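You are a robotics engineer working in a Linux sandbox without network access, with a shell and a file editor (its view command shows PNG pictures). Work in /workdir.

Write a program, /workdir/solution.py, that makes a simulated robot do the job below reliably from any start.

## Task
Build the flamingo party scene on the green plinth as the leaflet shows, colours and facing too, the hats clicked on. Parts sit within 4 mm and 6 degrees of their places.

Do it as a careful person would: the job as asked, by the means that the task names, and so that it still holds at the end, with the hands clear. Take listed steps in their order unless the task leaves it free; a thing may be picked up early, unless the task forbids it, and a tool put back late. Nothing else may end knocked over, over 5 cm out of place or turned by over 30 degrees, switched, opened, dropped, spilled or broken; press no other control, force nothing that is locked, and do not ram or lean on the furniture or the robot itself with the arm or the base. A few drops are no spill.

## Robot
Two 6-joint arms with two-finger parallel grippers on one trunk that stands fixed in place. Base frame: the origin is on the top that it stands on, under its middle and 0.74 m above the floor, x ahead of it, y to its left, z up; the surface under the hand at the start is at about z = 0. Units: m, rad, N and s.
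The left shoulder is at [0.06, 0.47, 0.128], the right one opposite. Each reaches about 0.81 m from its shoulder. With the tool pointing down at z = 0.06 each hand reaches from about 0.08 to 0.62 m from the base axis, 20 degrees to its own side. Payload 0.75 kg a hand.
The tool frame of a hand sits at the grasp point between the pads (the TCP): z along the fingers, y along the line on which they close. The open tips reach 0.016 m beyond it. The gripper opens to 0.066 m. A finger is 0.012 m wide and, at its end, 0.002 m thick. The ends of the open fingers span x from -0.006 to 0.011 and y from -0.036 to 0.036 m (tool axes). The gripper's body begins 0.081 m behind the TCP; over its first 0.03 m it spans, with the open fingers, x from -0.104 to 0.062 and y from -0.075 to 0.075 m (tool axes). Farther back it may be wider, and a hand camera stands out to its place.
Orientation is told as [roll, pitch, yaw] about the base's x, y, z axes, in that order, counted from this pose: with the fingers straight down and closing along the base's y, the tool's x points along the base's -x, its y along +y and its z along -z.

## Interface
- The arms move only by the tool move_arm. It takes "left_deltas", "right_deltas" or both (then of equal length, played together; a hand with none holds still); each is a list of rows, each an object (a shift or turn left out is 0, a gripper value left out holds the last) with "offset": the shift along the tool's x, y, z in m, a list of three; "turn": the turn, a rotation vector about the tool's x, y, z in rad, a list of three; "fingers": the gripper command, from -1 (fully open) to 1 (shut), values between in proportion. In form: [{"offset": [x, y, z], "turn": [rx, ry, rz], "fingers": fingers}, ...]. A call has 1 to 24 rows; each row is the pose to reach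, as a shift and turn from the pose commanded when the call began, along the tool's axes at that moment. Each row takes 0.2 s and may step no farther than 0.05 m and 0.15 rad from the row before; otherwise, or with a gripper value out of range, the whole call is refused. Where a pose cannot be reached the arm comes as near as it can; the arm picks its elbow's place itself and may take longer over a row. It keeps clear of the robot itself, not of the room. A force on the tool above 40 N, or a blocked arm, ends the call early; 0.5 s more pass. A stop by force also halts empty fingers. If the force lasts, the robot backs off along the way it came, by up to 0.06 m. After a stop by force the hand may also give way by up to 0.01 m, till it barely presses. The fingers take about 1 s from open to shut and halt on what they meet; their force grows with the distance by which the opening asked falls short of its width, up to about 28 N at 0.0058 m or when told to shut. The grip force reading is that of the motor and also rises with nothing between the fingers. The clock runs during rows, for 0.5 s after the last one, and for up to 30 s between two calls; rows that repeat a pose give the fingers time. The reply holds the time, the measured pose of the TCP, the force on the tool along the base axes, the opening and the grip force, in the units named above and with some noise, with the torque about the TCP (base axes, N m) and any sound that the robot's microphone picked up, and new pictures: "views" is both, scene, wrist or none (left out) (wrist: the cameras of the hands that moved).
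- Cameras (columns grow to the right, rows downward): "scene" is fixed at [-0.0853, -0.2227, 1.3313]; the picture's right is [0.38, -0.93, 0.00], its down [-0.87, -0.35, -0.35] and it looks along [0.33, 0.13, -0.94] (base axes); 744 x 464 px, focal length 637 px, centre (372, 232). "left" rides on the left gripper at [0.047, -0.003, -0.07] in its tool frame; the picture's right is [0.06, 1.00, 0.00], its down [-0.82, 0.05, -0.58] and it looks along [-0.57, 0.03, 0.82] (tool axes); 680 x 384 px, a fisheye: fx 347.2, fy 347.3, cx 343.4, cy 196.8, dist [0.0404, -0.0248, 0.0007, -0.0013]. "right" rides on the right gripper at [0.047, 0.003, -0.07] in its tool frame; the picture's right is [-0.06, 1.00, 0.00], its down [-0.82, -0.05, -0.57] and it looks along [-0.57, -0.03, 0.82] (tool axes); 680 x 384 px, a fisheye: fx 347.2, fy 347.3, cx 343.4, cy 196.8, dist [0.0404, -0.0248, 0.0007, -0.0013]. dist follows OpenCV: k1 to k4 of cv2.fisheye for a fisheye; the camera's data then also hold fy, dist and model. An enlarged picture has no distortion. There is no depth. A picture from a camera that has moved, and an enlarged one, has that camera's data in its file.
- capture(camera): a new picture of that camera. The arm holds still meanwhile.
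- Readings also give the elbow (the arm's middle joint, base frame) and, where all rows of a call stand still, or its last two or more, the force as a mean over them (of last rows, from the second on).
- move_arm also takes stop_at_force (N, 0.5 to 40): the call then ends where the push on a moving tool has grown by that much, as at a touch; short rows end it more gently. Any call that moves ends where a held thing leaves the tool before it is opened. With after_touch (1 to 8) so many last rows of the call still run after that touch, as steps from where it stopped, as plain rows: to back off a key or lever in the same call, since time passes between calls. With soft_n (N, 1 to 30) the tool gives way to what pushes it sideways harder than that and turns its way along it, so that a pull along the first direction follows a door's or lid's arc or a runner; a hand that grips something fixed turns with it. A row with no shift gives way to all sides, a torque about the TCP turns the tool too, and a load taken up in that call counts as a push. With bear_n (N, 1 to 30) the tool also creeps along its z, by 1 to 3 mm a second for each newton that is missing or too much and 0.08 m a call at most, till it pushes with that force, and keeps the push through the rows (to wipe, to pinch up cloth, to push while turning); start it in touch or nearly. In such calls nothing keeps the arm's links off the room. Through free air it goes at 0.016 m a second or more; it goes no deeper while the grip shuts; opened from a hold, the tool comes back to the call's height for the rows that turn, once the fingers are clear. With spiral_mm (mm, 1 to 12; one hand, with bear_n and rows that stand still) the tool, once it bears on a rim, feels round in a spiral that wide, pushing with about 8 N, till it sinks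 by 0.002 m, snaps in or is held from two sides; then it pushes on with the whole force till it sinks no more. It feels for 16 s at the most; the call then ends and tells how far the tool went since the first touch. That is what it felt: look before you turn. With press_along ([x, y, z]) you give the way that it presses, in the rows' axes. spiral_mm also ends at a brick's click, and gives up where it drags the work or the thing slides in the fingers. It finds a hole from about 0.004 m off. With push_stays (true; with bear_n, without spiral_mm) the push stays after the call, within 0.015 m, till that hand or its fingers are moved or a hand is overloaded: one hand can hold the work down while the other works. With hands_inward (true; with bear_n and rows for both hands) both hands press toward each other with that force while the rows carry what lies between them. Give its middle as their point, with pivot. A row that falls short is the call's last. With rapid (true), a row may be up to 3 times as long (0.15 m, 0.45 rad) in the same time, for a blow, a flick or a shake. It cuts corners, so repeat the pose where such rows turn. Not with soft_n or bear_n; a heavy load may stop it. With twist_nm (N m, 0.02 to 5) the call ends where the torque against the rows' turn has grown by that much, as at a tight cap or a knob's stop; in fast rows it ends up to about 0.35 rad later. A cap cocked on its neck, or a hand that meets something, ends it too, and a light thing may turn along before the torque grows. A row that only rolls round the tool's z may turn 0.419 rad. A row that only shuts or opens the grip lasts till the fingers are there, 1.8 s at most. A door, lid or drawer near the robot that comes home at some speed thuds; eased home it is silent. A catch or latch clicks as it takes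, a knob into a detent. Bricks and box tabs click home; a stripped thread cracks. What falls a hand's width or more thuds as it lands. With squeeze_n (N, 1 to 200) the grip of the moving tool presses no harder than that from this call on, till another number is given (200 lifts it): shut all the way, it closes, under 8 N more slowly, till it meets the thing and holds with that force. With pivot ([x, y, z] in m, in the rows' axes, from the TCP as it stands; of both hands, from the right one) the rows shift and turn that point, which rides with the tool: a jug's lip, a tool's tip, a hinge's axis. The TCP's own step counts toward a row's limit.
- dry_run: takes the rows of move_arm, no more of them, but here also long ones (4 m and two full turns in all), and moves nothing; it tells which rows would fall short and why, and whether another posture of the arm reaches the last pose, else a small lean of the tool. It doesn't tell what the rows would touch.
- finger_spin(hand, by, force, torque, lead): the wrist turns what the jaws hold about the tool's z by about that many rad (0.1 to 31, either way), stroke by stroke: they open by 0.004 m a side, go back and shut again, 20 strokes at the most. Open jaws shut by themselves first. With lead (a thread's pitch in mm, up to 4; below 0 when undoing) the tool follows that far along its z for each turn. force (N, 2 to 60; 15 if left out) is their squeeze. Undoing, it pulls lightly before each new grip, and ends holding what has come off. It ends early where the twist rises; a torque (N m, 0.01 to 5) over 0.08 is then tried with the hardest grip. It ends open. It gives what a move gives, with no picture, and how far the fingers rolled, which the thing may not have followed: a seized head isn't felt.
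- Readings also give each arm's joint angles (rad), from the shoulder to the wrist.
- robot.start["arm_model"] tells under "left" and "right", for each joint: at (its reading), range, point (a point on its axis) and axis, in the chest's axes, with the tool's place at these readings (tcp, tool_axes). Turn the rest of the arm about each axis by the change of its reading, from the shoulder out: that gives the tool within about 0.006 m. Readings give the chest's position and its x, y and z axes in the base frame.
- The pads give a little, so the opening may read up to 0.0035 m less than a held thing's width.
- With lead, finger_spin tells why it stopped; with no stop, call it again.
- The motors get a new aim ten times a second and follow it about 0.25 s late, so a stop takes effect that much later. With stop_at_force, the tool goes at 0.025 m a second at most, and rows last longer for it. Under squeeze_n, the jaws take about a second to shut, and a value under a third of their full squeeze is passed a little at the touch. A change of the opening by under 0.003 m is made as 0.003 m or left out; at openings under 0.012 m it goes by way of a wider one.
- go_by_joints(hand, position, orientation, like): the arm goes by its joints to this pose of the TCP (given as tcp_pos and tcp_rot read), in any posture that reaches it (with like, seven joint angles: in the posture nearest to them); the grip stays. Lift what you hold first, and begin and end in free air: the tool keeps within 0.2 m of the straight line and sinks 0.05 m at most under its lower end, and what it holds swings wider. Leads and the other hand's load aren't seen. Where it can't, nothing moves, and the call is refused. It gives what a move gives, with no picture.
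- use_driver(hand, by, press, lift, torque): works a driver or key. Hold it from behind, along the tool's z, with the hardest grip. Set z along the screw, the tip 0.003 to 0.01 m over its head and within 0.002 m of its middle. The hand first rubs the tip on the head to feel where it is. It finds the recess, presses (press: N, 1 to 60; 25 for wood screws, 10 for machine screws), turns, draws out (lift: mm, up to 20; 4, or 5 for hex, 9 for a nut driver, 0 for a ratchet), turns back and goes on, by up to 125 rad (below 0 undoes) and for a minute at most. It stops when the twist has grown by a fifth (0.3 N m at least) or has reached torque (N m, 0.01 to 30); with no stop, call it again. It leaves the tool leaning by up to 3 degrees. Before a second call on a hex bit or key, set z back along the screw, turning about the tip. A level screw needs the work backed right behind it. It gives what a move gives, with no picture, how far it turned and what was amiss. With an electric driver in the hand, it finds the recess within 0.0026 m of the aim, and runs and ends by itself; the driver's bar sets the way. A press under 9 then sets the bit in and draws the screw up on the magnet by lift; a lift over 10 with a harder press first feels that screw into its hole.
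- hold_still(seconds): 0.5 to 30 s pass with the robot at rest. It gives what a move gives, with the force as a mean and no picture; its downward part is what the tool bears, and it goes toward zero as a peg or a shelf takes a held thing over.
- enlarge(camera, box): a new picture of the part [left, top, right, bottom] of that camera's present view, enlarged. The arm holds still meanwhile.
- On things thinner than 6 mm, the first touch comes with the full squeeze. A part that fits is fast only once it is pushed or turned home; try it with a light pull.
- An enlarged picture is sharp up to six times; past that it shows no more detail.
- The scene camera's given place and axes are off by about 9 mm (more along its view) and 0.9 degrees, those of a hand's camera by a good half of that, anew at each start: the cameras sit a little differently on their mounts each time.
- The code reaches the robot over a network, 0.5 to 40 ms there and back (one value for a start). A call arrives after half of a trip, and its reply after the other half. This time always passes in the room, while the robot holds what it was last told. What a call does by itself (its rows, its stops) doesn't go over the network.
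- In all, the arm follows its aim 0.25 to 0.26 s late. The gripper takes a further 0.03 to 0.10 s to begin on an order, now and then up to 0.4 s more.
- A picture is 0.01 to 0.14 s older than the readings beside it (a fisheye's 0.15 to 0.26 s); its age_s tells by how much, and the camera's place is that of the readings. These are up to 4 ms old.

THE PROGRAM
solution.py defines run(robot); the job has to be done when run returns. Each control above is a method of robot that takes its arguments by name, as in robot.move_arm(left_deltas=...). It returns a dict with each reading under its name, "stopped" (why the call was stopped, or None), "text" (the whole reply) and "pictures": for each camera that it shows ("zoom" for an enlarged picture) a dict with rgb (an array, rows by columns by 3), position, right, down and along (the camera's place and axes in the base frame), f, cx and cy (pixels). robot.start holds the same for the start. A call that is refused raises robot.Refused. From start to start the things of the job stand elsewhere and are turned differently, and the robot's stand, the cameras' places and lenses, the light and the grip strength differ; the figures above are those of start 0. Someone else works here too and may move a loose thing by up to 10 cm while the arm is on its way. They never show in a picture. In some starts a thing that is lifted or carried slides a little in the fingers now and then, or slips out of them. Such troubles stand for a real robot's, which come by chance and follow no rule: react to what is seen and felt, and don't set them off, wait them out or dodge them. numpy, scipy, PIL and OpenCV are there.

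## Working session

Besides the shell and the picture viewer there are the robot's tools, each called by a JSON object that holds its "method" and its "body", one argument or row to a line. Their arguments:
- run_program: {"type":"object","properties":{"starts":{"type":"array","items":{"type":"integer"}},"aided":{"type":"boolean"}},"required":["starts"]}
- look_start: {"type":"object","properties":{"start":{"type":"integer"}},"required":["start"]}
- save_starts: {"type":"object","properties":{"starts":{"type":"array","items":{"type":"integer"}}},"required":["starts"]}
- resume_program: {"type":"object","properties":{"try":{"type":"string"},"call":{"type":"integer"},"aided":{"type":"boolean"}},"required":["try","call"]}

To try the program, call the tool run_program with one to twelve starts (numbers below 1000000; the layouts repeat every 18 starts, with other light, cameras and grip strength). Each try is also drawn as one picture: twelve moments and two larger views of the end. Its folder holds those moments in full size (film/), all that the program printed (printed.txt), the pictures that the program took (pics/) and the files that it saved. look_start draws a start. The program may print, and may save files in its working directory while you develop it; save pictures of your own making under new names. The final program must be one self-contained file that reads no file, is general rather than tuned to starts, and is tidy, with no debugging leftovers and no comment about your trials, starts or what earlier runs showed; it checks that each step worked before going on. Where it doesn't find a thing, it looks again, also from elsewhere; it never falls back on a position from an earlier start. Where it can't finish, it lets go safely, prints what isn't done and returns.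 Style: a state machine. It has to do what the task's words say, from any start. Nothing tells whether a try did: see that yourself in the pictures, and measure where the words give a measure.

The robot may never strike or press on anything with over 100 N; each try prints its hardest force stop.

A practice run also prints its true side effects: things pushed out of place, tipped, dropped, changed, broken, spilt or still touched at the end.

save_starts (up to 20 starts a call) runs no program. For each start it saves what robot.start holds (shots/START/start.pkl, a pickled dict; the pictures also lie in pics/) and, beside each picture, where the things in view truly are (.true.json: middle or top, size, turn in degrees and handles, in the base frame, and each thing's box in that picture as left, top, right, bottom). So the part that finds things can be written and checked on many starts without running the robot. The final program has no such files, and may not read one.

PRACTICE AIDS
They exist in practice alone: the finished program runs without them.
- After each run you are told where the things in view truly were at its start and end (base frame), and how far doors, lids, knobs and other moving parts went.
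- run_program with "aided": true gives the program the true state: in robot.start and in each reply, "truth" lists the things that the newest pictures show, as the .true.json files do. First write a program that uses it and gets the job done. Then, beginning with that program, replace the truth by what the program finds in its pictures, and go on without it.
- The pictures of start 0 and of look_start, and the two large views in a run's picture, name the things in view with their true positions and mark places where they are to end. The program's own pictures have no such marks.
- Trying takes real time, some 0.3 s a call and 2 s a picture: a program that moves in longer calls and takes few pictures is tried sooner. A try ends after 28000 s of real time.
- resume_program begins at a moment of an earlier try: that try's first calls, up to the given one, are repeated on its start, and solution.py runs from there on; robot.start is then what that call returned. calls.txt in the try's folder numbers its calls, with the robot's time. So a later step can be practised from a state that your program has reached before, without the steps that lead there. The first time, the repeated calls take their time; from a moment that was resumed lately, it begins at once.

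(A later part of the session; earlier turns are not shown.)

View /workdir/viz/z_180.png

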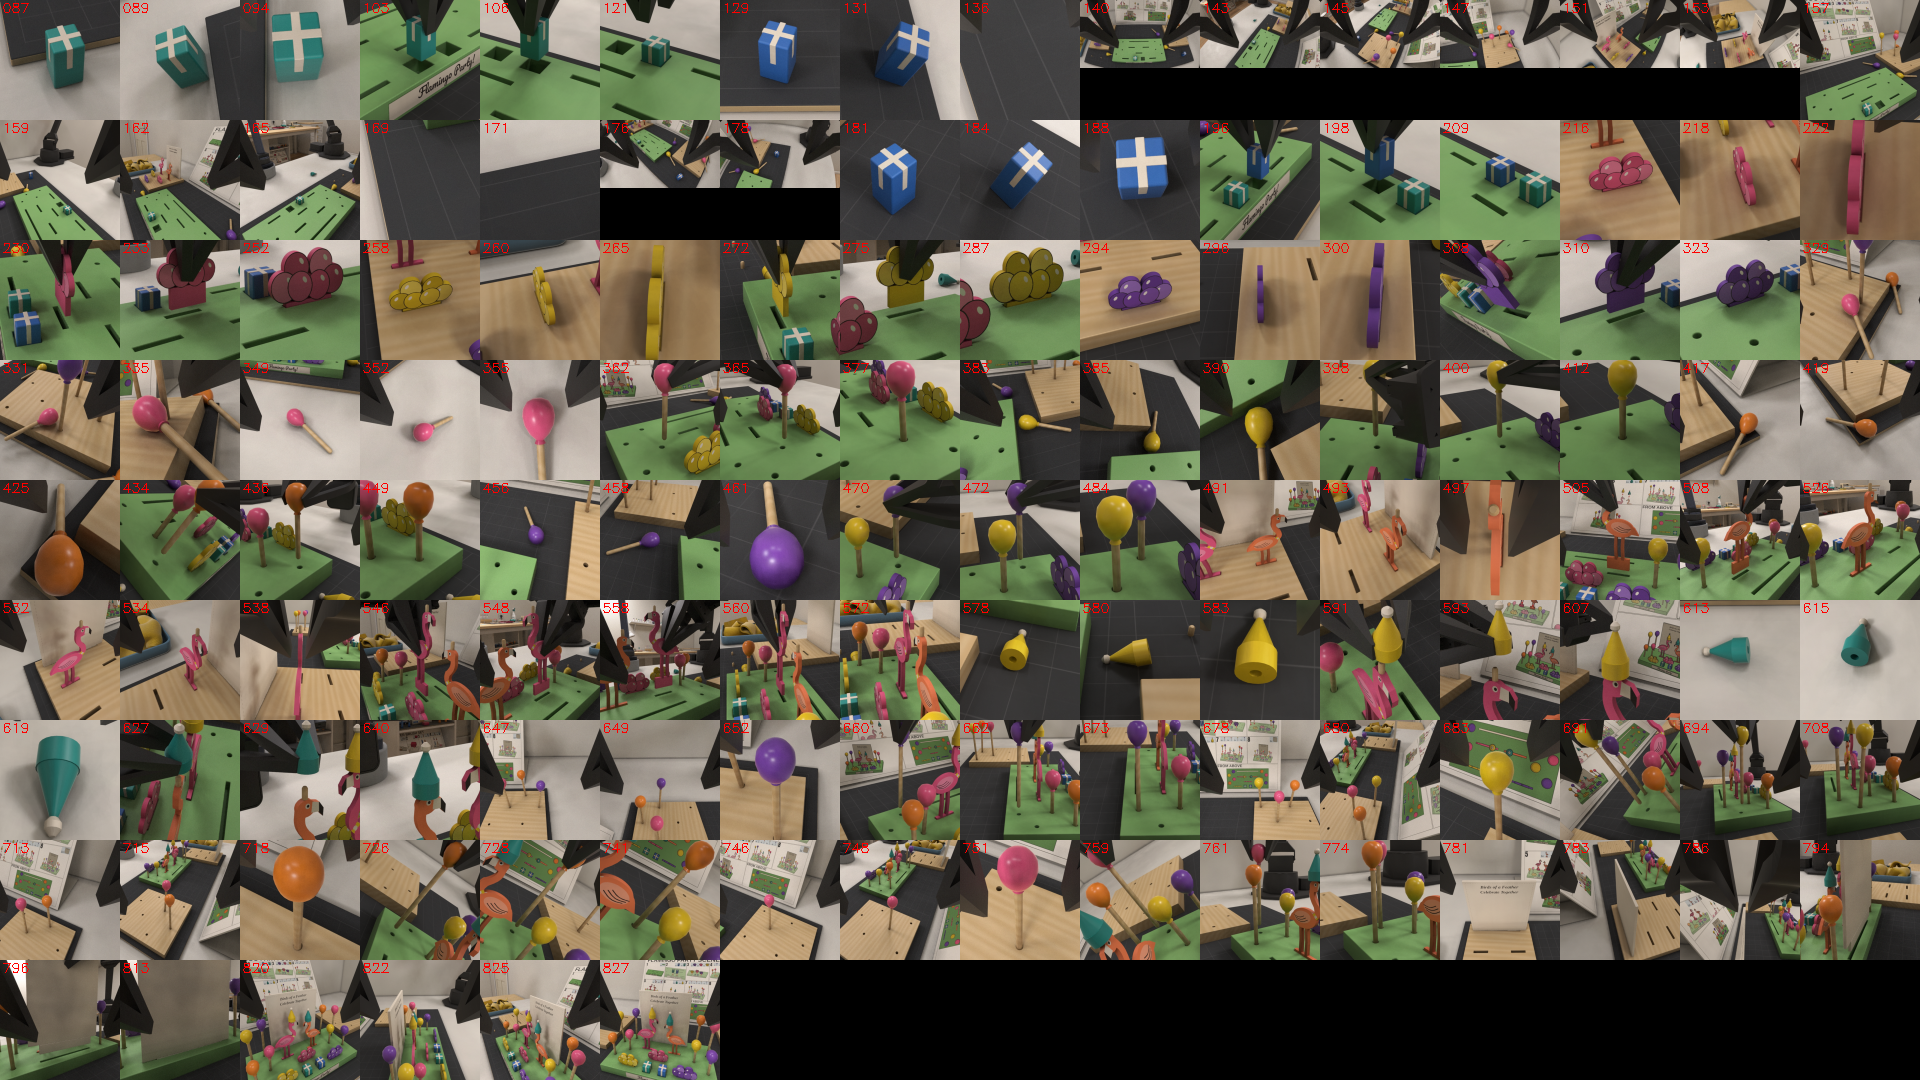

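View /workdir/viz/z_190.png

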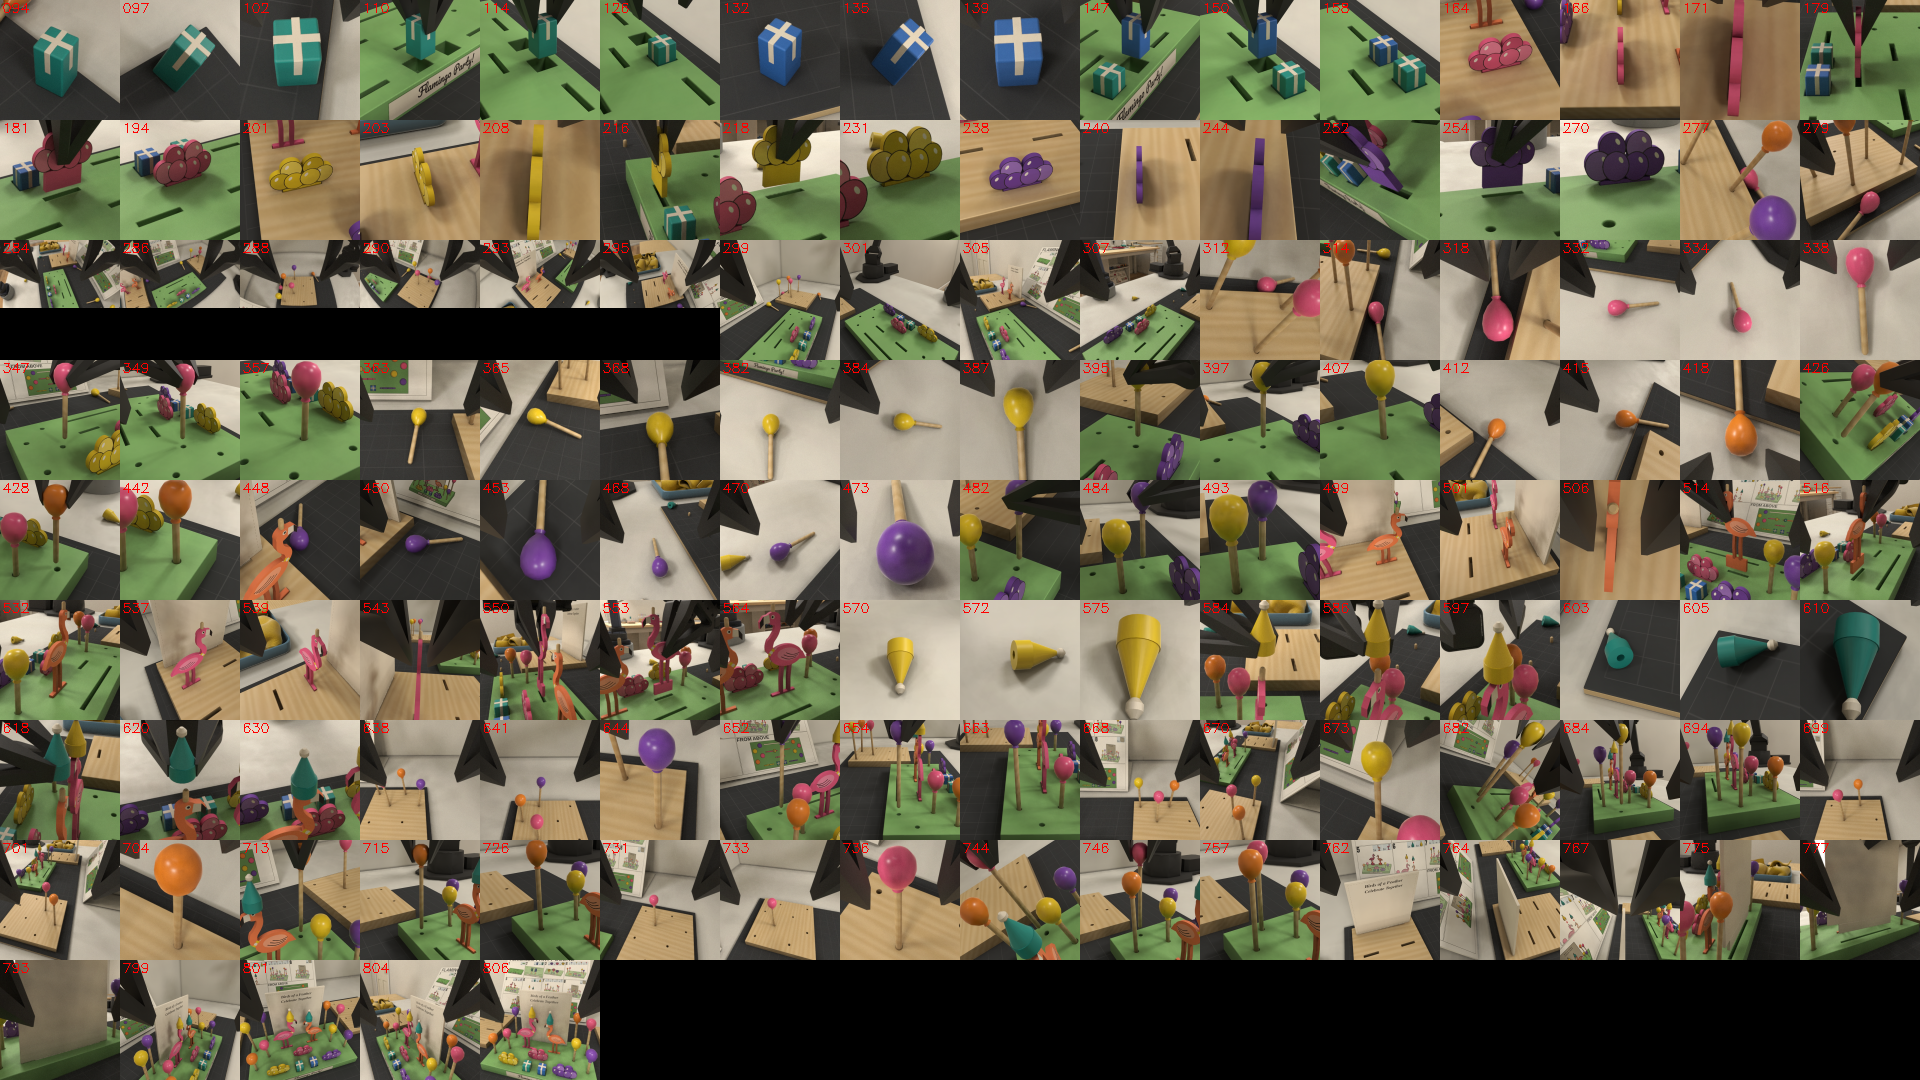

